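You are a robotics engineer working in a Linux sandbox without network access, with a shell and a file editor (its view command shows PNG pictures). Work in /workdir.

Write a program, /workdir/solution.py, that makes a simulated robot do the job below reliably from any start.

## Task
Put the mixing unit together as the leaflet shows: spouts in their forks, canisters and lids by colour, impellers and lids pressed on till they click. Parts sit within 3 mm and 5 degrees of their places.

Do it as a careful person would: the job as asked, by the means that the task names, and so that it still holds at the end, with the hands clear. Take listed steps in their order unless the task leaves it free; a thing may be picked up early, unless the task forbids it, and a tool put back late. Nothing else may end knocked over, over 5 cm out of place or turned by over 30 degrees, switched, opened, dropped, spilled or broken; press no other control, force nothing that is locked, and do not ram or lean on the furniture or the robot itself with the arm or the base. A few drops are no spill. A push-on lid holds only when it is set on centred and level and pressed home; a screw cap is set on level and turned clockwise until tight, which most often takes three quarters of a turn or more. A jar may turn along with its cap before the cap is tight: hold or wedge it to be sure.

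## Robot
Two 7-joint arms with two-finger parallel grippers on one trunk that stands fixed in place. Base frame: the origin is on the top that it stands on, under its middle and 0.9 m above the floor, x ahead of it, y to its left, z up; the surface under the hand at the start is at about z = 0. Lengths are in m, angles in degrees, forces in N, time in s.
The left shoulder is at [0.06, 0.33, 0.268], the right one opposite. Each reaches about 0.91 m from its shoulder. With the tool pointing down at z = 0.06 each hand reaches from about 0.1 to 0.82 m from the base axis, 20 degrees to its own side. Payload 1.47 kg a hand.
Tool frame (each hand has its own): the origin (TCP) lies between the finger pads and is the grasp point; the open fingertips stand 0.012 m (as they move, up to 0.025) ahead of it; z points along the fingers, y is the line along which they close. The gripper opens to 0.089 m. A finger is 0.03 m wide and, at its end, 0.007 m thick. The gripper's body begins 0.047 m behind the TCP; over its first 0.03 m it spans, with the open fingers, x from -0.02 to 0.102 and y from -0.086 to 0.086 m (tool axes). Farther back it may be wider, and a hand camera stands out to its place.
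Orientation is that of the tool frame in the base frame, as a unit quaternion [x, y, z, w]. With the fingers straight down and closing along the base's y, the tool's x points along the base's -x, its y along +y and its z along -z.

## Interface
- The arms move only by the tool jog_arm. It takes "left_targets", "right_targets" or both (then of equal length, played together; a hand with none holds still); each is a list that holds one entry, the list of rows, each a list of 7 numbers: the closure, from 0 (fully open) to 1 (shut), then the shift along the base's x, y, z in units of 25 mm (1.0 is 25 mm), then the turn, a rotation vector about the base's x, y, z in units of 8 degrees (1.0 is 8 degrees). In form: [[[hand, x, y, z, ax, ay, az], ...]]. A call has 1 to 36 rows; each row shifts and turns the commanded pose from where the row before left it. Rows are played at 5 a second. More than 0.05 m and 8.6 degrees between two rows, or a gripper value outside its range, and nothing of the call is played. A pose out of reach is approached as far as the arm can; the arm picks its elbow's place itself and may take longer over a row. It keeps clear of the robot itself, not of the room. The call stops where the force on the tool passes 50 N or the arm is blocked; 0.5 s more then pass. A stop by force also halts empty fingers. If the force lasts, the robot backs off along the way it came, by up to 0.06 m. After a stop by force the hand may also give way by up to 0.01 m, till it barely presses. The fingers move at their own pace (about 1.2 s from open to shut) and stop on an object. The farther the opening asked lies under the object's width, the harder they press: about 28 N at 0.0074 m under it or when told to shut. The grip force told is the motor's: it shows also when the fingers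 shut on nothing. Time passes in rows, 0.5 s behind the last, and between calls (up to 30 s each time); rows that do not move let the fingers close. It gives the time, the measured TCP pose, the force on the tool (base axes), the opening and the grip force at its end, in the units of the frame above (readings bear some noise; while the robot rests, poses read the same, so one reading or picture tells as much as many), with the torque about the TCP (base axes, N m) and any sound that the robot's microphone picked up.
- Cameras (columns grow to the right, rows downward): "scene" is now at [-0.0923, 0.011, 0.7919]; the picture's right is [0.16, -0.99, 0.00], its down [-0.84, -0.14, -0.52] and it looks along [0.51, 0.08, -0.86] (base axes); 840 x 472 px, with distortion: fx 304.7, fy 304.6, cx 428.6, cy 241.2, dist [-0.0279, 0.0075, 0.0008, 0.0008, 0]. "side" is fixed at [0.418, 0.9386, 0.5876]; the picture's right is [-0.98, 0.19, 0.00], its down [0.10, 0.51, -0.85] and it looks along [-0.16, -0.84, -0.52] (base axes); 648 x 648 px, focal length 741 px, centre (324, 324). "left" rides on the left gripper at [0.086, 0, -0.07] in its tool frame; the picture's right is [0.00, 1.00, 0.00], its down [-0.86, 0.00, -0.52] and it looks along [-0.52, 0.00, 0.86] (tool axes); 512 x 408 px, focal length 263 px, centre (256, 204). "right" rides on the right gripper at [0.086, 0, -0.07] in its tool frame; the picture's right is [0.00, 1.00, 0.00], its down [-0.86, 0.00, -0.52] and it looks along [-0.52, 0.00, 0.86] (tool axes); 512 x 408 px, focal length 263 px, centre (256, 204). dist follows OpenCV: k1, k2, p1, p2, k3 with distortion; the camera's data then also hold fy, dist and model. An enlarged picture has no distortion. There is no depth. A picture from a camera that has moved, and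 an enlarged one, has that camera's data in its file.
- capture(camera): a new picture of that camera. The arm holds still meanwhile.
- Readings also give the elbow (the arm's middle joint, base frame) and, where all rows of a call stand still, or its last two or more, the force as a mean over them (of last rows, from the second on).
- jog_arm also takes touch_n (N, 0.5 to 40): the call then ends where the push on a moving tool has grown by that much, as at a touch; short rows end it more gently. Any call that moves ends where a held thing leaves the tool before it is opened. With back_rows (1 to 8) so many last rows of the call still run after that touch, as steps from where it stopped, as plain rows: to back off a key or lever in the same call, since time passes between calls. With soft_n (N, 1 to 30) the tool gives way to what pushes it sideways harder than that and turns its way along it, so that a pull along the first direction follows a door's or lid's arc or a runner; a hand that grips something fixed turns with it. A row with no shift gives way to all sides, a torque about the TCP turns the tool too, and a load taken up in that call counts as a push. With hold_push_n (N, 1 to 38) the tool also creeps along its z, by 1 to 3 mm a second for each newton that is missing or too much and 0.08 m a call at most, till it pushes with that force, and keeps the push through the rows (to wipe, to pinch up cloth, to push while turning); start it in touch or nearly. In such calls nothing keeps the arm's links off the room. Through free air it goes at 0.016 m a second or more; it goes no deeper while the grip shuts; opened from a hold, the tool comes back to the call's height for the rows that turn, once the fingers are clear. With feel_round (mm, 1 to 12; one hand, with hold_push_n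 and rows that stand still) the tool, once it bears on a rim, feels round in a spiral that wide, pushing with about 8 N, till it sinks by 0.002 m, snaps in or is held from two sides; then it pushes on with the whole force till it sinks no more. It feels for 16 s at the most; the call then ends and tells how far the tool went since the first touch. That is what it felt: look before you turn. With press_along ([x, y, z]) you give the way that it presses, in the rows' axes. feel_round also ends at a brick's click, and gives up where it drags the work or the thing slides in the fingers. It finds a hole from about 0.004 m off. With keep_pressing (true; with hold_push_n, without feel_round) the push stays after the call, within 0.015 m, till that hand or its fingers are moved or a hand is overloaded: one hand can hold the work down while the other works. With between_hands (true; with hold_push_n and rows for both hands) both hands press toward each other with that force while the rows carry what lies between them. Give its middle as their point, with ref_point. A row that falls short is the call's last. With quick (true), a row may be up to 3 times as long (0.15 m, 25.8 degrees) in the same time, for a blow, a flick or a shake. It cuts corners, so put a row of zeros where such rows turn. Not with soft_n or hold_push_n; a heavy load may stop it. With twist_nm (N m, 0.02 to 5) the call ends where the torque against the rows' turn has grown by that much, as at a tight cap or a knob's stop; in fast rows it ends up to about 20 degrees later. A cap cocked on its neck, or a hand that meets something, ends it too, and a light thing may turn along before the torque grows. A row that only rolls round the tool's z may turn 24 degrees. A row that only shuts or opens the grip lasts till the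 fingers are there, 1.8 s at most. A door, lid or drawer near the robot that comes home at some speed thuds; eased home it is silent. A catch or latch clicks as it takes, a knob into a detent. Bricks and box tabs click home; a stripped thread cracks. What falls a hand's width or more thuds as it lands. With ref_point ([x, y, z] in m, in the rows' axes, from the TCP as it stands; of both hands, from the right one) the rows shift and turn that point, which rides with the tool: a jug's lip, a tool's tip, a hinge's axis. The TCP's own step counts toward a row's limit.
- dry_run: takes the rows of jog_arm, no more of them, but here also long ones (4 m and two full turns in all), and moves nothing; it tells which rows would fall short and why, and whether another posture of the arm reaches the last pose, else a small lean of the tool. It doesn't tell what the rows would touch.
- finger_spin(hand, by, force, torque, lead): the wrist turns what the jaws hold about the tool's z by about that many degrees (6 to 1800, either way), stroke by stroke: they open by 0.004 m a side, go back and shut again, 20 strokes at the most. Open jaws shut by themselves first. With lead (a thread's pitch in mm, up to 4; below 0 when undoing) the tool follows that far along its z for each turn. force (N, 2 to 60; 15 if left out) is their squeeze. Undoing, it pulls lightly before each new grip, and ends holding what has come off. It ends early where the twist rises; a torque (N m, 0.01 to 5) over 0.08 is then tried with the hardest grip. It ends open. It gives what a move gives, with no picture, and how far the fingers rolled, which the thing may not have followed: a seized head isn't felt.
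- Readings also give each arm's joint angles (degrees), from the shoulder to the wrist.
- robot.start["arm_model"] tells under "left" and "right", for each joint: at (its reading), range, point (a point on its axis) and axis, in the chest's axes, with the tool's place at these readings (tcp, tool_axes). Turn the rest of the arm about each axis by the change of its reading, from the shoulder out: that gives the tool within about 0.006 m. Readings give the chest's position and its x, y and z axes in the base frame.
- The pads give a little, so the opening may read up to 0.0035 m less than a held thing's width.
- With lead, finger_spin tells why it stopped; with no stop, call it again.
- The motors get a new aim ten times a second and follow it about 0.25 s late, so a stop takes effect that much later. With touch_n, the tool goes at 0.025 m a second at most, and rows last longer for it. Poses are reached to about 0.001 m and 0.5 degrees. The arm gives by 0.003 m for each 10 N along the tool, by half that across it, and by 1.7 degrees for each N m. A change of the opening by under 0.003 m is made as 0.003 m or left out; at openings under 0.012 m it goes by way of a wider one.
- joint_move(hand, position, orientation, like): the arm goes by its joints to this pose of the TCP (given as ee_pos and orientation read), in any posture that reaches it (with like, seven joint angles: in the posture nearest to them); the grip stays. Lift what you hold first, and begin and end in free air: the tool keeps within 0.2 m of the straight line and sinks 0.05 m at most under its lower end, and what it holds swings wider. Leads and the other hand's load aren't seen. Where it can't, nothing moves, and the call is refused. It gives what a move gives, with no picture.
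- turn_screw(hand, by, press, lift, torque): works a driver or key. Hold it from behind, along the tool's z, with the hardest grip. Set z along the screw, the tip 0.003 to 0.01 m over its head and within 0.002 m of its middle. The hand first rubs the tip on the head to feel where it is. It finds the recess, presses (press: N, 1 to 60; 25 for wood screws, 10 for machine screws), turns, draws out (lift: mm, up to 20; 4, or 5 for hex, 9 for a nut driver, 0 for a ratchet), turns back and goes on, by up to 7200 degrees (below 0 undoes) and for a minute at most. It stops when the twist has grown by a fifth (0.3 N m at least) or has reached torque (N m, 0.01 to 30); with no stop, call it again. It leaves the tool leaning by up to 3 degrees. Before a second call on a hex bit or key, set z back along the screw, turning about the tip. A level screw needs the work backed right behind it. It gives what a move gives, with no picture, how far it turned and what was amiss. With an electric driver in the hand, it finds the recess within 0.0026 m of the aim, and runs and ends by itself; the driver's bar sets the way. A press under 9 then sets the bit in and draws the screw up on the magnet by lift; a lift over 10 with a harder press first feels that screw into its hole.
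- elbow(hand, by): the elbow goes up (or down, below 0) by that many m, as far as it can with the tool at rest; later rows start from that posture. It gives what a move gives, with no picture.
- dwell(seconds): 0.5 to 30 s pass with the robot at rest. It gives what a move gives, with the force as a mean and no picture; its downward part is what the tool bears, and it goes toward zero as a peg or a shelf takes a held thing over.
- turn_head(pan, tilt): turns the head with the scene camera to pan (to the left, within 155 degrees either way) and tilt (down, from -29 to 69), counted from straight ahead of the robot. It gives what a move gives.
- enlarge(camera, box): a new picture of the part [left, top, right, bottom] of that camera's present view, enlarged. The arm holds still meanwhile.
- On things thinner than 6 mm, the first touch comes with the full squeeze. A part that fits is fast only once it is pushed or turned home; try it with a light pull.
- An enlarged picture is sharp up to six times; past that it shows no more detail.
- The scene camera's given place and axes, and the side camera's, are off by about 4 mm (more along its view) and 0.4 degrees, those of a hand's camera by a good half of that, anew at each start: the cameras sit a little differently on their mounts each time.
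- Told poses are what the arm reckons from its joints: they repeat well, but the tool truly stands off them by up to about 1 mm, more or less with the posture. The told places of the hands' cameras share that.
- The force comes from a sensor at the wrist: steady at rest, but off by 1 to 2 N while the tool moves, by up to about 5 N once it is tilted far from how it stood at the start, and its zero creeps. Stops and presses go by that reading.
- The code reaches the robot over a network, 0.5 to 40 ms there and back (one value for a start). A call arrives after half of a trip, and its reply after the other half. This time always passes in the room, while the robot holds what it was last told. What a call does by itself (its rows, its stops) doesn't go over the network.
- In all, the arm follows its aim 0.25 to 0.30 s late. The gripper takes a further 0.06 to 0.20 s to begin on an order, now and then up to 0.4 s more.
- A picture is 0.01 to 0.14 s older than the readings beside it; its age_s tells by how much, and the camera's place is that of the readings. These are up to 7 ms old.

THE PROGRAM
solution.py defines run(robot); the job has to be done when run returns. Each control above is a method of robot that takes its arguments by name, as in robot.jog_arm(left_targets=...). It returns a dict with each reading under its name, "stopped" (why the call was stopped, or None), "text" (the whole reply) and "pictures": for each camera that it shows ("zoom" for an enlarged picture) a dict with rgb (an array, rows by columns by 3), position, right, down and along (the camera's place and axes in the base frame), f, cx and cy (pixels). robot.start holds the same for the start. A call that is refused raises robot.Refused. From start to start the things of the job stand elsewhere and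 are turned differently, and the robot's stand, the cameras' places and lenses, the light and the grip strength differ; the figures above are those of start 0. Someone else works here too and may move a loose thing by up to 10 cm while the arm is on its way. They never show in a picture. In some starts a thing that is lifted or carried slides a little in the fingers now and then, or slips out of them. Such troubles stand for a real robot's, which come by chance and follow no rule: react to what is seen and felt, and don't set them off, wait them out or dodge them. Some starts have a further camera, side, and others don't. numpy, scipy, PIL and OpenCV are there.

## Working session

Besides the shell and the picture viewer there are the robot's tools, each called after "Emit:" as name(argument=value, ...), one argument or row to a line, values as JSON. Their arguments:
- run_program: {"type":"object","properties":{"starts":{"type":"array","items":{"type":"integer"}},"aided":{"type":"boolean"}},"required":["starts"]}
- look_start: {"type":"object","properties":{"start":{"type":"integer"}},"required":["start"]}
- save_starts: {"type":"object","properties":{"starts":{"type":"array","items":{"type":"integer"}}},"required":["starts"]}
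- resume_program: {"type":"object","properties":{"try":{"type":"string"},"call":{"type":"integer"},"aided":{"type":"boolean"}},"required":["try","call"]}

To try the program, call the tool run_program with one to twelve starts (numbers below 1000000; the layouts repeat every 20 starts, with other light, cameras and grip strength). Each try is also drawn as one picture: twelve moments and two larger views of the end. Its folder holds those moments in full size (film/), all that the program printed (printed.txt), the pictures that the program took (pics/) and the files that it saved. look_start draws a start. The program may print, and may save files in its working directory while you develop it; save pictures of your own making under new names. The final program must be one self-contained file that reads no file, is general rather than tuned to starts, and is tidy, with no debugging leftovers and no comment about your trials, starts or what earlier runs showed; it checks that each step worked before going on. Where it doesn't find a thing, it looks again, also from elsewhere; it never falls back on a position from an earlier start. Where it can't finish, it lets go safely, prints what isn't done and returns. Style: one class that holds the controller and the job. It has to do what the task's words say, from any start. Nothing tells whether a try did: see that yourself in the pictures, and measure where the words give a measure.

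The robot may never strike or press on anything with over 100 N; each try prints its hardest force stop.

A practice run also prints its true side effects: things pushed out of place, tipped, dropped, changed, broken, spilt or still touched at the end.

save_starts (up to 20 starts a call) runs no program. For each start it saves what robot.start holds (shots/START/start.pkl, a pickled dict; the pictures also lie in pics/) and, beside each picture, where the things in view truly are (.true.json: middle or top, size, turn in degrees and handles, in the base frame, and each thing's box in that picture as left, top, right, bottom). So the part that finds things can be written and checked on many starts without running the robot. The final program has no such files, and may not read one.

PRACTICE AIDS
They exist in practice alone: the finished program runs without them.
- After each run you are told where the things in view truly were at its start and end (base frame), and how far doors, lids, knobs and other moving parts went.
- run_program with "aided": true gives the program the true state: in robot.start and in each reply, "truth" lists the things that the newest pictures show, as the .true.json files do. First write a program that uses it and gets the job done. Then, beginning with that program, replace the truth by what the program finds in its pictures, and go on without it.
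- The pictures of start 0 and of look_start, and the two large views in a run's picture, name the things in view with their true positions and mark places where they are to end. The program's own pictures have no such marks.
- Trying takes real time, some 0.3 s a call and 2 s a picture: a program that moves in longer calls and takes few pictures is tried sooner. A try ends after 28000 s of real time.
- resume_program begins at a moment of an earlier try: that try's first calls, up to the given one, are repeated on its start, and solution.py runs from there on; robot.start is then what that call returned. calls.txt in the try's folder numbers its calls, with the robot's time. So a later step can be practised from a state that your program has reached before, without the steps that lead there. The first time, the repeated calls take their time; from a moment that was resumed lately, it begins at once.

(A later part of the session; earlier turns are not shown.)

```bash
cd /workdir && cat src/b_models.py
```

```text
# ------------------------------------------------------------------- the things (sizes in mm)

BETWEEN_CANISTERS = (-0.064, 0, 0.145)  # in metres; a nook on the chassis that few views show


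def at(x=0.0, y=0.0, z=0.0):
    return shift(x / 1000, y / 1000, z / 1000)


def spout(radius, start, bend, end_z, paint):
    """A pipe that runs from start to bend, both (x, z), and there turns down to end_z."""
    section = circle(radius, 0, 16)
    pivot = shift(bend[0] - radius - 0.2, 0, bend[1] - radius - 0.2)
    frames = [shift(start[0], 0, start[1])]
    frames += [pivot @ turn("y", angle) @ shift(z=radius + 0.2) for angle in range(0, 91, 18)]
    frames += [shift(bend[0], 0, end_z) @ turn("y", 90)]
    rings = [apply(frame @ turn("y", 90), section) for frame in frames]
    return loft(rings + [np.tile([bend[0], 0, end_z], (16, 1))], paint)


def tub(profile, paint):
    """A closed body with rounded corners, from rings of (half x, half y, z, corner radius)."""
    ends = [(1e-3, 1e-3, ring[2], 1e-3) for ring in (profile[0], profile[-1])]
    return loft([oblong(*ring) for ring in [ends[0], *profile, ends[1]]], paint)


def fence(half_x, half_y, foot, knee, top, paint, pose):
    """A low wall with a lead-in that holds a part in its place."""
    profile = [(0, foot), (0, top), (2.2, knee), (2.2, foot), (0, foot)]
    return loft([oblong(half_x - inset, half_y - inset, z) for inset, z in profile], paint, pose)


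def solid(half_x, half_y, low, high, corner=0.0, pose=np.eye(4)):
    """An upright prism with rounded corners, for keeping clear of things."""
    return (pose @ at(z=(low + high) / 2),
            np.array([half_x, half_y, (high - low) / 2]) / 1000, corner / 1000)


def clearance(points, things):
    """How far each point is from the nearest of the things; below 0 inside one."""
    nearest = np.full(np.shape(points)[:-1], np.inf)
    for item in things:
        for frame, half, corner in item.solids:
            x, y, z = np.moveaxis(np.abs(apply(inverse(item.pose @ frame), points)) - half, -1, 0)
            nearest = np.minimum(nearest, beyond(beyond(x + corner, y + corner) - corner, z))
    return nearest


def beyond(a, b):
    """The signed distance from a square corner, given those from its two sides."""
    return np.hypot(np.maximum(a, 0), np.maximum(b, 0)) + np.minimum(np.maximum(a, b), 0)


def thing(kind, model, solids, colour, repeat, **more):
    """What is known of one thing.

    colour, colours: what it is searched by when upright, and when lying anyhow
    repeat: the turn in degrees after which it looks the same, 0 if it is round
    detail, sure: a model that tells it from look-alikes, and the match needed for that
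    spout: a model of its spout alone, by which its heading is told
    width, tips, waist: its width in the grip, and the heights of the fingertips and of its bulk (mm)
    swing: how many degrees it may turn between the pads
    drop, click: how far over its seat the fingers may leave it, and how far it is pressed home
    place, upset: where it was seen last, and whether it may have fallen over"""
    corners = np.unique(model.triangles.reshape(-1, 3).round(4), axis=0)
    middle = (corners.min(0) + corners.max(0)) / 2
    shown = model.areas * (model.colours == colour) * np.clip(model.normals[:, 2] + 0.1, 0, 1)
    item = SimpleNamespace(
        kind=kind, name=kind, model=model, detail=model, solids=solids, colour=colour, colours=[colour],
        bulk=np.array([*itertools.product(*map(np.linspace, corners.min(0), corners.max(0), (5, 7, 2)))]),
        corners=corners, height=corners[:, 2].max(), radius=np.linalg.norm(corners - middle, axis=1).max(),
        spot=np.average(model.triangles.mean(1), 0, shown), patch=0.35 * np.sqrt(shown.sum()),
        repeat=repeat, sure=0.45, spout=None, swing=86, drop=0.0, click=0.0,
        pose=None, place=None, upset=False, mounted=False)
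    vars(item).update(more)
    return item


def make_chassis():
    pieces = [block((-117.5, 117.5), (-97.4, 97.4), (3, 6.8), ""), fence(27.3, 78.4, 8.3, 11, 13.7, "black", at(88))]
    solids = [solid(118, 98, 0, 6), solid(27.7, 78.7, 0, 14, pose=at(88)),
              solid(34, 94, 0, 40, pose=at(20)), solid(50, 94, 0, 126, pose=at(-64))]
    for y, colour in ((-50, "green"), (50, "brown")):
        pieces += [lathe([(0, 40), (19, 40), (19, 45), (18.1, 48), (0, 48)], "white", at(18, y), 24),
                   lathe([(2.95, 48), (2.95, 59), (1.95, 61), (0, 61)], "", at(18, y), 12),
                   fence(45.8, 29.4, 116.1, 120, 124.1, colour, at(-64, y)),
                   block((-105.2, -22.8), (y - 24.6, y + 24.6), (115.8, 116), colour)]
        solids += [solid(19, 19, 0, 48, 19, at(18, y)), solid(3, 3, 0, 61, 3, at(18, y)),
                   solid(4, 10.6, 0, 66, pose=at(50, y))]
        for side in (-1, 1):
            top = np.array([0, 1.4 * side, 0])
            rings = [oblong(4, 2.4, 40), oblong(4, 2.4, 59), oblong(4, 1, 66) + top, oblong(0, 0, 66) + top]
            pieces.append(loft(rings, "black", at(50, y + 8.15 * side)))
    plain = [block((-114, -14), (-94, 94), (6, 115.8), ""), block((-14, 54), (-94, 94), (6, 40), "black")]
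    return thing("chassis", mesh(*pieces, plain=plain), solids, "green", 360, sure=0.3)


def make_leaflet():
    slope = at(96) @ turn("y", -28)
    triangles, colours = block((-3, 0), (-210, 210), (0, 300), "white")
    solids = [solid(30, 210, 0, 300, pose=slope @ at(-27)), solid(50, 210, 0, 150, pose=at(-46))]
    return thing("leaflet", mesh((apply(slope, triangles), colours)), solids, "white", 360, sure=0.5)


def make_pan():
    profile = [(20, 71, 0, 1), (22, 73, 0, 2), (24, 75, 2, 4), (24, 75, 19.7, 4), (23.7, 74.7, 20, 3.7),
               (22, 70, 19.8, 0.1), (23.5, 74, 19.5, 2)]
    body = loft([oblong(*ring) for ring in profile], ["black"] * 5 + [""])
    bars = [block((-22, 22), (y - 2, y + 2), (19.7, 19.8), "white") for y in range(-68, 69, 8)]
    grille = [block((-22, 22), (-71, 71), (0, 19.7), "grey")]
    return thing("pan", mesh(body, bars[0], bars[-1], plain=grille), [solid(24, 75, 0, 20)], "grey", 180,
                 sure=0.48, colours=["striped", "black"], detail=mesh(body, *bars, plain=grille),
                 width=48, tips=13, waist=10, drop=0.013)


def make_impeller():
    profile = [(0, 0), (15.4, 0), (15.4, 2.9), (6.8, 2.9), (6.8, 20.5), (6.45, 21.5), (5.5, 22), (0, 22)]
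    solids = [solid(15.5, 15.5, 0, 5, 15.5), solid(7, 7, 0, 22, 7)]
    return thing("impeller", mesh(lathe(profile, "red")), solids, "red", 0,
                 sure=0.35, swing=18, width=14, tips=8, waist=2, drop=0.003, click=0.0015)


def spouted(body, pipe, step):
    """A model of a spout alone, with the turns that leave the body behind it looking the same."""
    return SimpleNamespace(model=mesh(pipe, plain=[(body[0], [""] * len(body[1]))]),
                           turns=sorted(range(-180, 180, step), key=abs))


def make_chamber():
    body = lathe([(19.6, 0), (23.6, 0), (23.6, 42), (19.6, 42), (19.6, 0)], "blue")
    pipe = spout(4.85, (23, 19.3), (60, 17.7), 8, "blue")
    solids = [solid(23.6, 23.6, 0, 42, 23.6), solid(21, 5, 8, 24, pose=at(44))]
    return thing("chamber", mesh(body, pipe), solids, "blue", 360,
                 sure=0.35, width=47, tips=19, waist=21, spout=spouted(body, pipe, 4))


def make_funnel():
    profile = [(12, 0), (17, 0), (18.8, 3), (18.8, 8), (23.6, 8), (28, 22), (28, 38), (25, 38),
               (25, 22), (12, 8), (12, 0)]
    return thing("funnel", mesh(lathe(profile, "white")), [solid(28, 28, 0, 38, 28)], "white", 0,
                 sure=0.55, width=55, tips=18, waist=30)


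def make_cover():
    profile = [(12, 0), (23, 0), (24.3, 2), (24.3, 6), (28, 6), (28, 16), (12, 16), (12, 0)]
    return thing("cover", mesh(lathe(profile, "black")), [solid(28, 28, 0, 16, 28)], "black", 0,
                 sure=0.4, width=55, tips=7, waist=11, drop=0.005)


def make_canister(colour):
    powder = "tan" if colour == "green" else "brown"
    profile = [(42.6, 26, z, 4.9) for z in (0, 15.4, 51.1, 70)] + [(40.6, 24, z, 3) for z in (70, 57.4)]
    body = tub(profile, ["", "", colour, "white", "white", "white", powder])
    pipe = spout(7.9, (42, 27.4), (83.5, 27.4), 17, "white")
    solids = [solid(42.6, 26, 0, 70, 5), solid(25, 8, 17, 36, pose=at(67))]
    return thing("canister", mesh(body, pipe), solids, powder, 360, colours=[colour, powder],
                 width=52, tips=40, waist=35, spout=spouted(body, pipe, 180))


def make_lid(colour):
    edge = [(1.6, 6), (0.5, 6.5), (0, 7.6), (0, 13.4), (0.3, 14.7), (1.6, 15)]
    profile = [(38.8, 22, z, 0.8) for z in (0.5, 6)] + [(43.25 - e, 26.85 - e, z, 1.62 - e) for e, z in edge]
    return thing("lid", mesh(tub(profile, colour)), [solid(43.5, 27, 0, 15)], colour, 180,
                 sure=0.5, width=54, tips=4, waist=10.5, drop=0.002, click=0.002)


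def make_parts(chassis):
    """The parts in the leaflet's order, each with the thing that it rests on and its seat there."""
    pan = make_pan()
    pan.below, pan.seat = chassis, at(88, 0, 8)
    lanes = []
    for y, colour, drink in ((-50, "green", "tea"), (50, "brown", "coffee")):
        chamber, funnel, canister = make_chamber(), make_funnel(), make_canister(colour)
        lane = [(make_impeller(), chassis, at(18, y, 48)), (chamber, chassis, at(18, y, 40)),
                (funnel, chamber, at(z=34)), (make_cover(), funnel, at(z=32)),
                (canister, chassis, at(-64, y, 116)), (make_lid(colour), canister, at(z=64))]
        for part, below, seat in lane:
            part.name, part.below, part.seat = f"{drink} {part.kind}", below, seat
        lanes.append([part for part, _, _ in lane])
    return [pan] + [part for pair in zip(*lanes) for part in pair]


def make_robot_base():
    """The arms' columns and the head's post, in the base frame."""
    solids = [solid(42, 42, 0, 100, 42), solid(75, 22, 0, 105, pose=at(10)), solid(50, 20, 0, 700, pose=at(-5))]
    columns = []
    for y in (-330, 330):
        solids.append(solid(47, 47, 0, 320, 47, at(60, y)))
        columns.append(lathe([(65, 0), (65, 12), (47, 12), (47, 170), (70, 220), (70, 320), (0, 320)],
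                             "", at(60, y), 12))
    base = thing("robot", mesh(plain=columns), solids, "", 360)
    base.pose = np.eye(4)
    return base


# -------------------------------------------------------------------------------------- the hand

HANDS = ("left", "right")
SHOULDER = {"left": np.array([0.06, 0.33]), "right": np.array([0.06, -0.33])}
SHOULDER_HEIGHT = 0.268
ARM_LENGTH = 0.71
SIDE = {"left": 1, "right": -1}
WRIST = np.array([0, 0, -0.247])
ELBOW_HEIGHT = 0.51
PARKED_JOINTS = [0, -32, -48, 123, -23, 80, -59]
FULL_GAP = 0.089
HOVER = 0.07
PLAY = 0.006
TRAY_FLOOR = 0.004
DOWN = turn("x", 180)
CAMERA = shift(0.086, 0, -0.0707) @ turn("y", -31.07) @ turn("z", 90)


def fingertip(gap):
    """How far the fingertips stand ahead of the TCP at an opening."""
    return np.interp(gap * 1000, [0, 13, 31, 48.6, 62, 76, 89], [24.4, 25.2, 25.2, 23.4, 21.2, 17.3, 12.5]) / 1000


def finger_screen(gap):
    """The fingers as a model that hides things from the hand's camera."""
    pad, tip = gap * 500 + 0.8, fingertip(gap) * 1000
    pieces = []
    for side in (-1, 1):
        pieces += [block((-17, 17), (side * pad, side * (pad + 8)), (tip - 43, tip + 1), ""),
                   block((-9, 9), (side * pad, side * (pad + 15)), (tip - 43, tip - 9), ""),
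                   block((-16, 16), (side * pad, side * (pad + 20)), (tip - 75, tip - 40), ""),
                   block((-8, 8), (side * pad, side * (pad + 50)), (tip - 75, tip - 48), "")]
    return mesh(plain=pieces)


def hand_points(gap):
    """Points on the outside of the hand, in the tool frame."""
    pad, tip = gap * 500, fingertip(gap) * 1000
    knuckle = [np.interp(gap * 1000, (13, 56, 89), values) for values in ((59, 76, 87), (-44, -55, -70))]
    sheets = [((-16, -8, 0, 8, 16), (pad, tip), (pad + 7.5, tip), 2),
              ((-16, 16), (pad + 7.5, tip), (pad + 7.5, tip - 42), 5),
              ((-8, -3, 3, 8), (pad + 14, tip - 10), (pad + 14, tip - 42), 4),
              ((0,), (pad + 11, tip - 7.5), (pad + 14, tip - 7.5), 2),
              ((-8, 8), (pad + 14, tip - 42), knuckle, 6),
              ((-24, 0, 24), (8, -47), (53, -47), 4),
              ((-57, -30, 30), (20, -83), (20, -120), 2),
              ((76, 92, 108), (14, -66), (14, -100), 2),
              ((-35, 35), (35, -150), (35, -290), 5)]
    return np.array([(x, side * y, z) for xs, start, end, count in sheets
                     for x in xs for y, z in np.linspace(start, end, count) for side in (-1, 1)]) / 1000


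def grips(part):
    """Ways to hold a part: the tool's pose in the part's frame, and a cost for being unusual."""
    spins = {"pan": (90,), "canister": (0, 180), "chamber": (0, 180, -20, 20, 160, 200, -40, 40)}
    offsets = {"pan": (0, -22, 22, -56, 56, -69, 69), "canister": (0, -15, 15), "lid": (0, -12, 12)}
    for spin, offset, lean in itertools.product(spins.get(part.kind, (0,)), offsets.get(part.kind, (0,)),
                                                (0, -12, 12, -24, 24, -36, 36)):
        corner = np.sign(lean) * max(2, 16 - 0.6 * abs(lean))
        grip = (turn("z", spin) @ at(offset + corner, 0, part.tips) @ turn("y", lean)
                @ shift(-0.016 * np.sign(lean), 0, fingertip(part.width / 1000)) @ DOWN)
        cost = max(lean / 8, -lean / 12) + abs(offset) / 15 + abs(wrap(spin, 180)) / 30
        yield grip, cost
        if abs(lean) == 24 and not offset:
            yield grip @ at(19 * np.sign(lean), 0, -2), cost + 3


def jaws(part):
    """Where the fingers can close on a part: the width there, and frames whose y is the line of closing."""
    spins, along = {"pan": ((90, 270), 55), "canister": ((0, 180), 25), "lid": ((0, 180), 30)}.get(
        part.kind, (range(0, 360, 15), 0))
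    levels = {"impeller": {31: [2], 14: [18]}, "chamber": {47: [10, 21, 32]}, "canister": {52: [15, 35, 55]}}
    for width, heights in levels.get(part.kind, {part.width: [part.waist]}).items():
        yield width / 1000, [turn("z", spin) @ at(x, 0, z)
                             for spin in spins for x in {0, -along, along} for z in heights]
    yield part.height, [turn("z", spin) @ at(x, part.width / 2 - 7, 500 * part.height) @ turn("x", roll)
                        for spin in spins for x in {0, -along, along} for roll in (-90, 90)]
    if part.kind == "lid":
        yield np.ptp(part.corners[:, 0]), [turn("z", spin + 90) @ at(z=part.waist) for spin in spins]


def odd_grips(part, width, frames):
    """Like grips, for a part that has fallen: from any side that is up and where the part lets the fingers by.

    They cost less the more pad is left around the place of touch, and the less of the turn to upright."""
    tip = fingertip(width)
    skin = np.r_[part.corners, part.model.triangles.mean(1)]
    for frame, lean in itertools.product(frames, range(0, 360, 10)):
        way = frame @ turn("y", lean) @ DOWN
        _, slant, upward = (part.pose @ way)[2, :3]
        if abs(slant) > 0.6 or upward > -0.45:
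            continue
        cost = max(0, 140 - tilt(way)) / 1.5 + 8 * (abs(slant) + upward) + distance(frame, at(z=part.waist)) / 0.01
        for margin, side in itertools.product((2, 3.5, 6, 11), (0, -1, 1)):
            grip = way @ at(side * (16 - margin), 0, margin - 1000 * tip)
            x, y, z = apply(inverse(grip), skin).T
            if not np.any((abs(x) < 0.018) & (z < tip + 0.002) & ((abs(y) > width / 2 + 0.002) | (z < -0.04))):
                yield grip, cost + 12 / margin


def tipped(part, grip, degrees):
    """The part's pose once it is tipped over its edge so that the hand which holds it leans less."""
    pose = from_twist(np.r_[0, 0, 0, np.radians(degrees) * unit(np.cross(grip[:3, 2], (0, 0, -1)))])
    edge = part.corners[apply(pose, part.corners)[:, 2].argmin()]
    return shift(*edge * (1, 1, 0) - apply(pose, edge)) @ pose


def alike(part, pose, step=10):
    """The poses in which the part looks as it does in this one."""
    return np.array([pose @ turn("z", angle) for angle in range(0, 360, part.repeat or step)])


def misfit(part, pose):
    """How far any corner of the part is from where it would be in this pose, or in one that looks the same."""
    offsets = apply_each(alike(part, pose, 1), part.corners[::5]) - apply(part.pose, part.corners[::5])
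    return np.linalg.norm(offsets, axis=2).max(1).min()


def polar(hand, tool):
    """The wrist's distance and bearing from the shoulder, and the hand's twist against that bearing."""
    x, y = apply(tool, WRIST)[:2] - SHOULDER[hand]
    bearing = np.degrees(np.arctan2(y, x))
    return np.hypot(x, y), bearing, wrap(heading(tool) - bearing)


def within_reach(hand, tool):
    """The tool's pose, drawn in toward the shoulder if the stretched arm would fall short of it."""
    radius, bearing, _ = polar(hand, tool)
    most = np.sqrt(ARM_LENGTH ** 2 - (apply(tool, WRIST)[2] - SHOULDER_HEIGHT) ** 2)
    return shift(*min(0, most - radius) * turn("z", bearing)[:3, 0]) @ tool


def wrist_joint(hand, tools):
    """Where the wrist's bulky joint is for each tool pose: beside the hand's axis, toward the shoulder."""
    wrists, axes = apply_each(tools, WRIST[None])[:, 0], tools[:, :3, 2]
    inward = ((*SHOULDER[hand], 0) - wrists) * (1, 1, 0)
    return wrists + 0.076 * unit(np.cross(axes, np.cross(inward, axes)))


def strain(hand, tool):
    """A cost for a pose near the ends of the arm's reach or of the wrist's turn."""
    radius, _, twist = polar(hand, tool)
    excess = [(abs(twist) - 120) / 28, (0.23 - radius) / 0.025, (radius - 0.5) / 0.1]
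    return radius + np.sum(np.maximum(excess, 0) ** 2) if 0.18 < radius < 0.7 else np.inf


def between(start, end, share):
    """The pose that share of the way from start to end."""
    return start @ from_twist(share * to_twist(inverse(start) @ end))


def sweep(hand, start, start_twist, end, direct):
    """Poses from start to end that swing round the shoulder and never wind the wrist past its stop.

    A direct way swings out no more than it must, which keeps a load over the trays."""
    a, b = (np.array([*polar(hand, tool), apply(tool, WRIST)[2]]) for tool in (start, end))
    a[2] = start_twist
    leans = [turn("z", -heading(tool)) @ shift(*-tool[:3, 3]) @ tool for tool in (start, end)]
    count = max(abs(b[1] + b[2] - a[1] - a[2]) / 7.5, distance(start, end) / 0.04, 1)
    poses = []
    for share in np.linspace(0, 1, int(np.ceil(count)) + 1):
        radius, bearing, twist, height = a + share * (b - a)
        if direct:
            radius = min(radius, max(0.24, polar(hand, start + share * (end - start))[0]))
        poses.append(shift(*SHOULDER[hand], height) @ turn("z", bearing) @ shift(radius) @ turn("z", twist)
                     @ between(*leans, share) @ shift(*-WRIST))
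    return poses
```

```bash
cd /workdir && cut -c1-220 runs/048_start144/log.txt | head -60; echo ------; grep -n "no hand\|impeller" runs/049_start141/log.txt | cut -c1-200 | head -40; cat tmp/first.py; cat tools/t6.py; cat tools/devhook.py
```

```text
 overview  None
  #1 t209.4 jog_arm left_targets=22 [250.3, 659.5, 299.3] F [-0.2, 0.2, 0.0] g 0.0888 J [29, -57, -57, 120, -45, 97, -38]  
  #2 t210.5 jog_arm right_targets=3 [250.2, -659.3, 300.3] F [0.4, 0.6, 0.0] g 0.0888 J [20, -48, -56, 122, -38, 90, -45]  
  #3 t211.6 turn_head pan=0 tilt=56 [250.1, -659.4, 300.3] F [0.4, 0.5, -0.1] g 0.0888 J [20, -48, -56, 122, -38, 90, -45]  
  #4 pic 0 scene f573
    disc leaflet 0.67 (568.1,-189.4,0.0 h-179.8 t0.0) 3.3s
    disc chassis 0.75 (270.8,106.9,0.0 h179.9 t0.0) 1.3s
  #5 pic 1 scene f573
 calibrate  right
  #6 t217.2 elbow hand=left by=0.05880000000000002 [249.5, 660.0, 299.4] F [-0.6, 0.8, 0.3] g 0.0888 J [14, -41, -55, 122, -32, 86, -50]  
  #8 t221.8 jog_arm left_targets=20 [231.3, 79.8, 236.8] F [-0.2, 0.1, 0.1] g 0.0888 J [77, -36, -18, 146, -11, 69, -80]  
  #9 pic 2 left f273
    reg chassis 0.38 d [1.2 -2.7 0.0 0.0 0.0 0.1]
  #11 t225.8 jog_arm left_targets=16 [303.7, 71.0, 237.0] F [-0.3, 0.2, 0.0] g 0.0888 J [57, -23, -9, 138, -4, 65, 3]  
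  #12 pic 3 left f273
    reg chassis 0.38 d [0.5 1.3 0.0 0.0 0.0 0.1]
  #14 t229.8 jog_arm left_targets=16 [300.0, 145.9, 236.8] F [-0.1, 0.1, 0.3] g 0.0888 J [34, -34, 3, 146, 2, 68, 89]  
  #15 pic 4 left f275
    reg chassis 0.36 d [-2.0 -0.5 0.0 0.0 0.0 0.2]
    corr [-1.7 0.1 5.3 0.0 0.1 0.1] chassis (269.9,109.8,0.0 h-179.7 t0.0) {'scene': [0.97, 1.02, 1.01], 'left': [0.94, 1.01, 1.06], 'right': [1.0, 1.0, 1.0]}
 calibrate  left
  #16 t235.3 jog_arm left_targets=22 [250.0, 658.8, 300.0] F [0.0, 0.1, 0.0] g 0.0888 J [20, -47, -56, 122, -38, 89, -45]  
  #18 t243.1 jog_arm right_targets=36 [271.4, 97.1, 239.4] F [0.1, 0.4, -0.2] g 0.0888 J [117, 2, -54, 114, 2, 65, -95]  
  #19 t244.2 jog_arm right_targets=3 [223.4, 122.9, 236.0] F [0.3, 0.7, -0.1] g 0.0888 J [119, 3, -50, 113, 3, 65, -96]  
  #20 pic 5 right f278
    reg chassis 0.77 d [-1.6 -0.5 0.0 0.0 0.0 -0.2]
  #22 t248.0 jog_arm right_targets=16 [290.5, 153.7, 236.2] F [0.3, 0.8, 0.2] g 0.0888 J [120, 25, -66, 99, 24, 71, -17]  
  #23 pic 6 right f280
    reg chassis 0.76 d [1.1 1.1 0.0 0.0 0.0 0.1]
  #25 t251.9 jog_arm right_targets=16 [309.4, 82.5, 235.9] F [0.4, 0.4, 0.3] g 0.0888 J [137, 36, -94, 111, 37, 76, 67]  
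  #26 pic 7 right f272
    reg chassis 0.74 d [0.7 -1.2 0.0 0.0 0.0 -0.2]
    corr [0.0 -0.2 -0.3 0.1 -0.1 -0.0] chassis (270.4,110.1,0.0 h-179.9 t0.0) {'scene': [0.97, 1.02, 1.01], 'left': [0.94, 1.01, 1.06], 'right': [0.93, 1.02, 1.06]}
 stocktake  right
 scan  right
  #28 t255.2 jog_arm right_targets=11 [381.5, -149.2, 236.5] F [0.4, 0.8, 0.4] g 0.0888 J [154, 31, -132, 134, 24, 69, -21]  
  #29 pic 8 right f269
    disc tea chamber 0.72 (234.9,-208.2,4.0 h-174.4 t0.0) 0.7s
    disc coffee chamber 0.89 (200.7,-141.0,4.0 h85.6 t0.0) 0.8s
    disc tea funnel 0.87 (302.4,-198.6,4.0 h0.0 t0.0) 0.1s
    disc coffee funnel 0.82 (293.5,-112.1,4.0 h0.0 t0.0) 0.1s
    disc tea impeller 0.76 (209.2,-293.4,4.0 h0.0 t0.0) 0.1s
    disc coffee impeller 0.80 (283.9,-285.9,4.0 h0.0 t0.0) 0.1s
    disc tea cover 0.80 (380.0,-103.7,4.0 h0.0 t0.0) 0.1s
    disc coffee cover 0.36 (389.3,-189.9,4.0 h0.0 t0.0) 0.5s
 scan  right
  #30 t265.9 jog_arm right_targets=16 [250.2, -659.1, 299.8] F [0.5, 0.4, 0.1] g 0.0888 J [88, 22, -154, 124, 10, 76, -89]  
  #31 t268.7 joint_move hand=right position=[0.2502, -0.6591, 0.2998] orientation=[0.985, 0.173, 0.0, 0.001] like=[0, -32, -48, 123, -23, 80, -59] [250.0, -659.5, 299.7] F [0.5, 0.4, 0.1] g 0.0888 J [-1, -31, -47, 124, -
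  #33 t271.2 jog_arm left_targets=10 [383.2, 404.0, 236.6] F [-0.4, 0.3, 0.1] g 0.0888 J [26, -33, -33, 141, -19, 69, 17]  
  #34 pic 9 left f269
    disc tea canister 0.74 (312.3,371.0,4.0 h16.2 t0.0) 0.8s
    disc coffee canister 0.73 (355.8,293.5,4.0 h-179.6 t0.0) 1.4s
    disc coffee cover 0.33 (187.5,185.9,4.0 h0.0 t0.0) 0.4s
    disc coffee lid 0.74 (353.9,468.8,4.0 h0.3 t0.0) 0.3s
 scan  left
  #36 t278.9 jog_arm left_targets=13 [309.6, 321.0, 186.7] F [-0.3, 0.0, 0.1] g 0.0888 J [43, -55, -36, 159, -30, 72, -36]  
  #37 pic 10 left f269
 scan  left
  #38 t283.3 jog_arm left_targets=12 [249.9, 659.5, 301.2] F [0.0, 0.0, 0.1] g 0.0888 J [21, -49, -56, 121, -39, 90, -44]  
  #40 t288.3 jog_arm right_targets=22 [269.8, -130.7, 185.4] F [0.3, 0.6, -0.5] g 0.0888 J [48, -34, -4, 154, -3, 60, -64]  
------
40:    disc tea impeller 0.84 (319.4,-310.8,4.0 h0.0 t0.0) 0.1s
41:    disc coffee impeller 0.76 (199.5,-297.7,4.0 h0.0 t0.0) 0.1s
106: take tea impeller left
107: approach tea impeller left
108: note_clutter tea impeller left
113:    reg tea impeller 0.80 d [-0.1 -1.7 0.0 0.0 0.0 0.0]
118:    reg tea impeller 0.67 d [-0.1 -0.4 0.0 0.0 0.0 0.0]
121:    reg tea impeller 0.69 d [0.3 -0.4 0.0 0.0 0.0 0.0]
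124: bring tea impeller right
127:    reg tea impeller 0.75 d [0.1 0.0 -0.0 -0.0 0.0 -0.0]
131:    reg tea impeller 0.69 d [-0.0 0.0 0.0 0.0 -0.0 -0.0]
133: insert tea impeller right
144:    reg tea impeller 0.88 d [0.7 0.9 3.1 0.0 0.3 -0.0]
145: press tea impeller right
157: take coffee impeller right
158: approach coffee impeller right
159: note_clutter coffee impeller right
167: shove coffee impeller right
168: !! no hand could take it where it lay
169: recover coffee impeller right

class _Stop(Exception): pass
_m0=_Dev.mount
def _mount(s,part):
    if [p is part for p in s.parts].index(True)>=_NP or s.attempt>_NA: raise _Stop()
    return _m0(s,part)
_Dev.mount=_mount
# offline: plan costs for all layouts from truth, relay places
from lib import *
exec(open('/workdir/src/z_job.py').read())
NAME={'pan':'mixer drip pan','impeller':'red impeller','chamber':'blue whipper chamber','funnel':'white mixer funnel','cover':'black steam cover','tea canister':'green tea canister','coffee canister':'brown coffee canister','tea lid':'green canister lid','coffee lid':'brown canister lid'}
def setup(i):
    st=pickle.load(open(f'/workdir/shots/{i}/start.pkl','rb')); A=Assembler(SimpleNamespace(start=st)); L=layout(i); A.hand='left'
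    A.chassis.pose=[t for t in L if t.kind=='chassis'][0].pose
    for p in A.parts:
        c=[t for t in L if t.name==NAME.get(p.name,NAME.get(p.kind))]
        if c: p.pose=c[0].pose; L=[t for t in L if t is not c[0]]
    cov=max((p.pose[:3,3] for p in A.parts if p.kind=='funnel'),key=lambda x:x[1]); dx=round((cov[0]-0.293)/0.05)*0.05; dy=round((cov[1]+0.075)/0.05)*0.05
    A.trays=[SimpleNamespace(pose=shift(0.28+dx,y+dy),solids=[solid(150,135,-500,500)]) for y in (-0.16,0.38)]
    A.leaflet.pose=shift(0.555+dx,-0.18+dy)@turn('z',180)
    return A
class Stop(Exception): pass
if __name__=='__main__':
  for i in map(int,sys.argv[1:]):
    A=setup(i); out=[]
    for p in A.parts:
        if p.pose is not None:
            t=time.time(); c,h,tool,*_=min(A.pickings(p),key=lambda o:o[0]); out.append(f'{c:.0f}{h[0]}'); A.hand=h
            if c>30:
                A.held=p; A.hold=inverse(tool)@p.pose
                def ch(o):
                    c,h,tl,*_=min(o,key=lambda x:x[0]); out.append(f'[relay {c:.1f} {tw(p.pose)[[0,1,5]].round()}->{tw(tl@A.hold)[[0,1,5]].round()} {time.time()-t:.1f}s]'); raise Stop
                A.choose=ch
                try: A.set_down(p)
                except Stop: pass
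                A.held=None
        p.pose=p.below.pose@p.seat; p.mounted=True
    print(i,*out,flush=True)


# ---- DEV HOOKS
import pickle, time, traceback
_LOG=open('log.txt','w'); _PICS=[]; _A=[None]
def _log(*a): print(*a,file=_LOG,flush=True)
def _f(T): 
    t=to_twist(T); return '['+' '.join(f'{v:.1f}' for v in np.r_[t[:3]*1000,np.degrees(t[3:])])+']'
def _p(T): return f'({T[0,3]*1000:.1f},{T[1,3]*1000:.1f},{T[2,3]*1000:.1f} h{heading(T):.1f} t{min(tilt(T),180-tilt(T)):.1f})'
class _Robot:
    def __init__(s,r):
        s._r=r; s.start=dict(r.start); s.Refused=r.Refused; s.n=0
        if 'scene' not in s.start['pictures']: s.start['pictures']={c:r.capture(camera=c)['pictures'][c] for c in ('scene','left','right')}
    def __getattr__(s,name):
        def call(**k):
            s.n+=1
            try: r=getattr(s._r,name)(**k)
            except Exception as e: _log(f'  #{s.n}',name,'REFUSED',e); raise
            A=_A[0]; h=A.hand; s.truth=r.get('truth')
            known=('ee_pos','orientation','wrist_','finger_','joint angles','elbow','chest','head pan','pictures','text','time','stopped','truth','joints allow','taken','mean force')
            ex={a:b for a,b in r.items() if not any(w in a for w in known)}
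            o={a:(len(b[0]) if 'targets' in a else b) for a,b in k.items()}
            if 'time' in r and h: _log(f'  #{s.n} t{r["time"]}',name,*[f'{a}={b}' for a,b in o.items()],np.round(np.array(r[h+'_ee_pos'])*1000,1).tolist(),'F',r[h+'_wrist_force'],'g',r[h+'_finger_gap'],'J',np.round(r[h+'_joint angles']).astype(int).tolist(),(r['stopped'] or '').replace('the force on the tool changed by as much as was asked','TOUCH')[:150].split('; the commanded')[0],ex or '')
            elif name=='dry_run' and any('short' in a for a in ex): _log(f'  #{s.n} dry',str(ex)[:260])
            return r
        return call
_follow,_discover=follow,discover
_depth=[0]
def follow(view,item,*a):
    r=_follow(view,item,*a)
    _log(f'    reg {item.name} {r[0]:.2f} d',_f(inverse(item.pose)@r[1])); _PICS[view.k]['fits'].append((item.name,r[0],r[1]))
    return r
def discover(view,item,*a,**k):
    _depth[0]+=1; t=time.process_time(); r=_discover(view,item,*a,**k); _depth[0]-=1
    if r[0]>0.25: _log(f'    disc {item.name} {r[0]:.2f}',_p(r[1]),f'{time.process_time()-t:.1f}s'); _PICS[view.k]['fits'].append((item.name,r[0],r[1]))
    return r
_tumble=tumble
def tumble(views,item,screens,middle):
    t=time.process_time(); r=_tumble(views,item,screens,middle)
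    _log(f'    tumble {item.name} seed',(middle*1000).round().tolist(),f'ev {r[0]:.0f} {r[1]:.2f}',_p(r[2]),f'T{tilt(r[2]):.0f} {time.process_time()-t:.1f}s')
    for v in views: _PICS[v.k]['fits'].append((item.name,r[1],r[2]))
    return r
class _Dev(Assembler):
    def look(s,camera=None,*a,**k):
        v=super().look(camera,*a,**k); v.k=len(_PICS); cam=camera or s.hand
        _PICS.append(dict(n=s.robot.n,gains=s.gains[cam].copy(),cam=cam,pose=v.pose,f=v.f,centre=v.centre,tool=s.tool(),gap=s.gap(),things={i.name:i.pose for i in s.others()},fits=[],held=s.held.name if s.held else None,step=s._step,truth=s.robot.truth))
        _log(f'  #{s.robot.n} pic {v.k} {cam} f{v.f:.0f}'); return v
def _wrap(name):
    def f(s,*a,**k):
        lab=name+' '+' '.join(x.name for x in a if hasattr(x,'name')); _log(lab.upper() if name=='mount' else ' '+lab,s.hand); s._step=lab
        try: r=getattr(Assembler,name)(s,*a,**k)
        except RuntimeError as e:
            if not hasattr(e,'logged'): _log(' !!',e); e.logged=1
            raise
        if name=='approach': _log('    pick',s.hand,_p(r),'polar',np.round(polar(s.hand,r),2))
        if name=='note_clutter' and s.clutter: _log('    clutter',len(s.clutter[0].solids)); _PICS[-1]['clutter']=s.clutter[0].solids
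        if name=='take': _log('    lean',round(180-tilt(s.hold)))
        if name=='examine':
            for t in s.robot.truth or []:
                if a[0].kind in t['name'].split()[-1] and np.linalg.norm(np.array(t['centre'])-a[1])<0.06: _log('    TRUE',t['centre'],'yaw',t.get('yaw'),'tilt',t.get('tilt'),'mine',None if a[0].pose is None else middle_of(a[0],a[0].pose).round(4).tolist())
        if name=='calibrate': _log('    corr',_f(s.correction[s.hand]),'chassis',_p(s.chassis.pose),{c:g.round(2).tolist() for c,g in s.gains.items()})
        if name=='insert': _log('    height',round(s.height_over(a[1])*1000,2))
        return r
    setattr(_Dev,name,f)
for _n in 'stocktake overview calibrate scan approach take bring insert let_go mount press recover set_down hunt examine note_clutter shove'.split():
    if hasattr(Assembler,_n): _wrap(_n)
def run(robot):
    t=time.time(); _A[0]=A=_Dev(_Robot(robot)); A._step=''
    try: A.run()
    except Exception: _log(traceback.format_exc()); print('CRASH')
    finally:
        pickle.dump(_PICS,open('pics.pkl','wb')); _log('END mounted',sum(p.mounted for p in A.parts),'sim',A.state['time'],'real',round(time.time()-t),'cpu',round(time.process_time()))
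```

```bash
cd /workdir && sed -n '25,60p;155,175p' runs/049_start141/log.txt | cut -c1-330; echo; grep -n -B3 -A3 "!!" runs/048_start144/log.txt | cut -c1-260 | tail -70
```

```text
  #20 t45.5 jog_arm right_targets=16 [345.7, 100.5, 236.1] F [-0.4, -0.2, 0.1] g 0.0889 J [69, 9, -14, 105, 3, 67, -3]  
  #21 pic 6 right f277
    reg chassis 0.69 d [0.7 3.0 0.0 0.0 0.0 0.0]
  #23 t49.5 jog_arm right_targets=16 [353.9, 27.2, 236.1] F [-0.4, -0.2, -0.1] g 0.0889 J [67, -2, -16, 118, -1, 64, 95]  
  #24 pic 7 right f274
    reg chassis 0.70 d [2.8 -1.0 0.0 0.0 0.0 0.0]
    corr [-1.4 -1.2 -2.3 -0.2 -0.1 -0.0] chassis (320.7,60.1,0.0 h179.7 t0.0) {'scene': [0.99, 0.98, 1.02], 'left': [0.94, 1.0, 1.06], 'right': [0.98, 1.0, 1.02]}
 stocktake  right
 scan  right
  #26 t52.8 jog_arm right_targets=11 [433.1, -168.7, 237.4] F [0.0, -0.3, 0.7] g 0.0889 J [62, -16, -36, 128, -10, 64, 8]  
  #27 pic 8 right f269
    disc tea chamber 0.76 (276.0,-129.1,4.0 h179.6 t0.0) 0.8s
    disc coffee chamber 0.85 (210.7,-192.5,4.0 h-5.6 t0.0) 0.8s
    disc tea funnel 0.82 (334.3,-219.4,4.0 h0.0 t0.0) 0.1s
    disc coffee funnel 0.81 (343.8,-124.5,4.0 h0.0 t0.0) 0.1s
    disc tea impeller 0.84 (319.4,-310.8,4.0 h0.0 t0.0) 0.1s
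    disc coffee impeller 0.76 (199.5,-297.7,4.0 h0.0 t0.0) 0.1s
    disc tea cover 0.68 (430.2,-212.1,4.0 h0.0 t0.0) 0.1s
    disc coffee cover 0.79 (429.8,-111.8,4.0 h0.0 t0.0) 0.1s
 scan  right
  #28 t64.5 jog_arm right_targets=16 [249.4, -659.7, 300.1] F [-0.2, 0.0, 0.2] g 0.0889 J [23, -50, -57, 121, -40, 92, -43]  
  #30 t67.5 jog_arm left_targets=12 [444.5, 343.2, 238.1] F [-0.3, 0.4, 0.0] g 0.0889 J [20, -18, -20, 132, -7, 65, 6]  
  #31 pic 9 left f269
    disc tea canister 0.76 (405.2,329.7,4.0 h-180.0 t0.0) 0.8s
    disc coffee canister 0.79 (405.1,242.9,4.0 h179.9 t0.0) 1.5s
    disc pan 0.70 (245.9,310.4,4.0 h-0.0 t0.0) 0.4s
    disc coffee lid 0.77 (366.0,422.3,4.0 h27.1 t0.0) 0.3s
 scan  left
  #33 t73.8 jog_arm left_targets=13 [346.8, 266.4, 186.6] F [-0.1, 0.2, 0.1] g 0.0889 J [35, -36, -21, 154, -14, 61, -54]  
  #34 pic 10 left f269
 scan  left
  #35 t77.3 jog_arm left_targets=14 [249.6, 659.5, 300.4] F [0.0, -0.2, 0.1] g 0.0889 J [4, -34, -50, 123, -26, 81, -56]  
  #37 t81.7 jog_arm right_targets=19 [316.6, -139.1, 186.4] F [-0.1, -0.3, 0.0] g 0.0889 J [79, -35, -39, 149, -24, 62, -47]  
  #38 pic 11 right f269
    disc tea lid 0.85 (408.8,-299.5,4.0 h-0.5 t0.0) 0.3s
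MOUNT PAN right
  #106 t180.9 jog_arm right_targets=1 [302.0, 110.5, 137.2] F [-0.1, 0.1, 0.2] g 0.0 J [112, 20, -55, 117, 21, 53, -133]  
MOUNT COFFEE IMPELLER right
 take coffee impeller right
 approach coffee impeller right
 note_clutter coffee impeller right
  #108 t183.8 jog_arm right_targets=11 [236.9, -198.8, 203.2] F [-0.4, -0.3, 0.0] g 0.0884 J [75, -63, -31, 160, -27, 80, -48]  
  #109 pic 24 right f677
  #111 t187.6 jog_arm right_targets=16 [273.7, -278.9, 203.3] F [-0.6, -0.2, 0.4] g 0.0884 J [39, -58, -22, 161, -19, 75, 18]  
  #112 pic 25 right f664
  #114 t191.4 jog_arm right_targets=16 [276.0, -369.6, 204.1] F [-0.3, -0.2, 0.1] g 0.0884 J [4, -55, -12, 162, -10, 73, 86]  
  #115 pic 26 right f654
    clutter 70
 shove coffee impeller right
 !! no hand could take it where it lay
 recover coffee impeller right
  #117 t222.6 jog_arm right_targets=3 [276.1, -369.4, 274.3] F [-0.2, -0.3, -0.3] g 0.0884 J [5, -55, -11, 150, -8, 84, 87]  
 stocktake  right
 scan  right
  #118 t226.5 jog_arm right_targets=17 [249.6, -660.1, 299.5] F [-0.2, -0.3, 0.3] g 0.0884 J [28, -57, -57, 120, -45, 97, -39]  
  #120 t232.1 jog_arm left_targets=25 [454.6, 61.5, 328.2] F [0.0, -0.1, -0.2] g 0.0889 J [69, -1, -34, 101, 0, 79, 0]  
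  #121 pic 27 left f269

94-  #69 t383.6 jog_arm left_targets=5 [181.0, 174.4, 84.6] F [-0.6, 0.3, 0.4] g 0.0 J [51, -49, 1, 180, 1, 49, 91]  
95-  #70 t384.4 jog_arm left_targets=1 [181.8, 173.9, 70.0] F [-0.2, 0.2, 0.2] g 0.0 J [43, -45, 15, 181, 15, 44, 83]  
96-  #71 t386.7 jog_arm left_targets=9 touch_n=3 [181.5, 173.4, 64.1] F [-0.2, 0.1, 0.5] g 0.0 J [38, -45, 23, 181, 24, 44, 77]  
97: !! the arm fell short
98- recover pan left
99-  #73 t387.9 jog_arm left_targets=3 [181.2, 174.2, 134.2] F [-0.3, 0.3, 0.4] g 0.0 J [36, -60, 19, 174, 18, 65, 77]  
100- stocktake  left
--
135-  #101 t453.2 jog_arm left_targets=5 [181.3, 173.8, 83.5] F [-0.3, 0.4, 0.4] g 0.0 J [39, -50, 21, 180, 20, 50, 96]  
136-  #102 t453.9 jog_arm left_targets=1 [180.9, 174.0, 67.4] F [-0.5, 0.3, 0.6] g 0.0 J [39, -46, 22, 181, 22, 45, 96]  
137-  #103 t456.2 jog_arm left_targets=9 touch_n=3 [181.3, 173.4, 65.3] F [-0.3, 0.5, 0.1] g 0.0 J [38, -45, 24, 181, 24, 44, 94]  
138: !! the arm fell short
139- recover pan left
140-  #105 t457.4 jog_arm left_targets=3 [181.8, 173.5, 135.3] F [0.1, 0.0, 0.3] g 0.0 J [35, -60, 20, 174, 19, 65, 94]  
141- stocktake  left
```

```bash
cd /workdir; grep -n "def find_clutter" -A32 src/c_vision.py; cat tools/lib.py; cat tools/show.py; grep -l clutter tools/*.py
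```

```text
409:def find_clutter(views, screens, place):
410-    """The unknown things on the bench about a place: a post under each bit of a rim that all the views show."""
411-    steps = np.arange(-0.12, 0.121, 0.002)
412-    points = np.stack(np.meshgrid(place[0] + steps, place[1] + steps, np.arange(0.016, 0.11, 0.002)), -1)
413-    found = clearance(points, screens) > 0.008
414-    for view in views:
415-        plain = ~cv2.Canny(view.rgb.astype(np.uint8), 35, 80)
416-        away = cv2.distanceTransform(plain, cv2.DIST_L2, 3) * metres_per_pixel(view, place)
417-        pixels = project(view, points.reshape(len(steps), -1, 3))
418-        found &= (sample(away, pixels).reshape(found.shape) < 0.0015) & in_frame(view, points)
419-        found[found] = unhidden(view, points[found], screens)
420-    points, pieces = points[found], label(found, np.ones((3, 3, 3)))[0][found]
421-    rims = [piece for piece in set(pieces) if np.ptp(points[pieces == piece, :2], axis=0).max() > 0.03]
422-    posts = {(x // 0.008, y // 0.008): solid(3, 3, 0, 1000 * z, 3, shift(x, y))
423-             for x, y, z in sorted(points[np.isin(pieces, rims)], key=lambda point: point[2])}
424-    return SimpleNamespace(pose=np.eye(4), solids=list(posts.values()))
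425-
426-
427-def weigh(views, item, pose, screens):
428-    """Fits the item freely to all the views. Returns the evidence for it there, its match and its pose.
429-
430-    There is no evidence for a pose in mid-air, inside something else, or where its twin is known to be."""
431-    freedom = leeway((5, 5, 5), (5, 5, 5))
432-    for reaches in ((4, 3, 2.5, 2), (2, 1.5, 1, 0.7, 0.5)):
433-        numbers = fit(views, item, lambda n: [nudged(item, pose, freedom @ n)] * len(views),
434-                      np.zeros(6), reaches, screens)
435-        pose = nudged(item, pose, freedom @ numbers)
436-    lengths = np.array([outline(view, item.detail, pose, screens).length + 1 for view in views])
437-    score = np.average([agreement(view, item.detail, pose, screens, 0.7) for view in views], weights=lengths)
438-    corners = apply(pose, item.corners)
439-    room = min(clearance(corners, screens).min() + 0.012, corners[:, 2].min())
440-    rests = np.interp(room, (-0.007, -0.0005, 0.02, 0.06), (0, 1, 1, 0))
441-    known = any(np.linalg.norm(middle_of(twin, twin.pose) - middle_of(item, pose)) < 0.009
import pickle,sys,glob,json,time,os
sys.path.insert(0,'/workdir/tools')
for _f in sorted(glob.glob('/workdir/src/[a-y]_*.py')): exec(compile(open(_f).read(),_f,'exec'))
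from pm import mont
np.set_printoptions(suppress=True,precision=2,linewidth=160)
def toolpose(st,h):
    T=shift(*st[h+'_ee_pos']); T[:3,:3]=Rotation.from_quat(st[h+'_orientation']).as_matrix(); return T
def overlay(view,items,sc=1,count=600):
    im=cv2.resize(np.clip(view.rgb,0,255).astype(np.uint8),None,fx=sc,fy=sc,interpolation=cv2.INTER_CUBIC)
    for k,(m,T) in enumerate(items):
        p=outline(view,m,T,[SimpleNamespace(model=it[0],pose=it[1]) for j,it in enumerate(items) if j!=k],count).points
        for u in (project(view,p)+0.5)*sc-0.5: 
            x,y=int(round(u[0])),int(round(u[1])); im[y,x]=(255,0,255)
            if sc>1.2: im[y:y+2,x:x+2]=(255,0,255)
    return im
KIND={'mixer chassis':lambda:make_chassis(),'mixer drip pan':make_pan,'blue whipper chamber':make_chamber,'white mixer funnel':make_funnel,'black steam cover':make_cover,
 'green tea canister':lambda:make_canister('green'),'brown coffee canister':lambda:make_canister('brown'),'red impeller':make_impeller,'green canister lid':lambda:make_lid('green'),'brown canister lid':lambda:make_lid('brown')}
_M={}
import copy
def true_items(truth):
    out=[]
    for t in truth:
        if t['name'] not in KIND: continue
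        if t['name'] not in _M: _M[t['name']]=KIND[t['name']]()
        it=copy.copy(_M[t['name']]); it.name=t['name']
        back={'chamber':0.0205,'canister':0.0245}.get(it.kind,0)
        it.pose=shift(t['centre'][0],t['centre'][1],t['foot_top_z'][0])@turn('z',t['yaw']-90)@shift(-back)
        out.append(it)
    return out
def load(run):
    P=pickle.load(open(f'/workdir/runs/{run}/pics.pkl','rb'))
    return P
def alltruth(P,upto=None):
    T={}
    for p in P[:upto]:
        for t in p.get('truth',[]): T[t['name'],tuple(t['centre'])]=t
    return list(T.values())
def hview(p,corr=np.eye(4)):
    v=make_view(p); v.pose=v.pose@corr
    if p['cam'] in HANDS: v.screens=[SimpleNamespace(model=finger_screen(p['st'][p['cam']+'_finger_gap']),pose=toolpose(p['st'],p['cam']))]
    return v
_C=make_chassis(); THINGS={t.name:t for t in [make_robot_base(),_C,make_leaflet(),*make_parts(_C)]}
def rundir(r): return sorted(glob.glob(f'/workdir/runs/*_start{r}'))[-1] if str(r).isdigit() else f'/workdir/runs/{r}'
def runview(r,k):
    d=rundir(r); m=pickle.load(open(d+'/pics.pkl','rb'))[k]
    rgb=cv2.imread(sorted(glob.glob(d+'/pics/*_zoom.png'))[k])[...,::-1].astype(np.float32)
    g=m.get('gains',np.ones(3)); rgb=np.minimum(rgb*g**(1-(rgb/255)**8),255).astype(np.float32)
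    v=SimpleNamespace(rgb=cv2.GaussianBlur(rgb,(0,0),0.7),pose=m['pose'],f=m['f'],centre=m['centre'],size=np.array(rgb.shape[1::-1]),layers={},screens=[],known=[],dim=m.get('dim',0))
    if m['cam'] in HANDS: v.screens=[SimpleNamespace(model=finger_screen(m['gap']),pose=m['tool'])]
    T={}
    for n,p in m['things'].items(): T[n]=copy.copy(THINGS[n]); T[n].pose=p
    return v,T,m
def tw(T): t=to_twist(T); return np.r_[t[:3]*1000,np.degrees(t[3:])]
def layout(i):
    T={}
    for f in glob.glob(f'/workdir/shots/{i}/pics/*.true.json'):
        for t in json.load(open(f))['things']: T[(t['name'],tuple(t['centre']))]=t
    return true_items(T.values())
from lib import *
# show.py cols scale run:k[,k..] ...   (overlay of fitted things; suffix r = raw)
ims=[];labs=[]
for a in sys.argv[3:]:
    r,ks=a.split(':')
    for k in ks.split(','):
        v,T,m=runview(r,int(k.rstrip('r')))
        F={n:(s,p) for n,s,p in m['fits']} if not k.endswith('r') else {}
        ims.append(overlay(v,[(THINGS[n].model,p) for n,(s,p) in F.items()],float(sys.argv[2]),450)); labs.append(f"{r}:{k} {m['step']}")
mont(ims,int(sys.argv[1]),'/workdir/tmp/m.png',1,labs)
tools/col3.py
tools/devhook.py
tools/t38.py
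```

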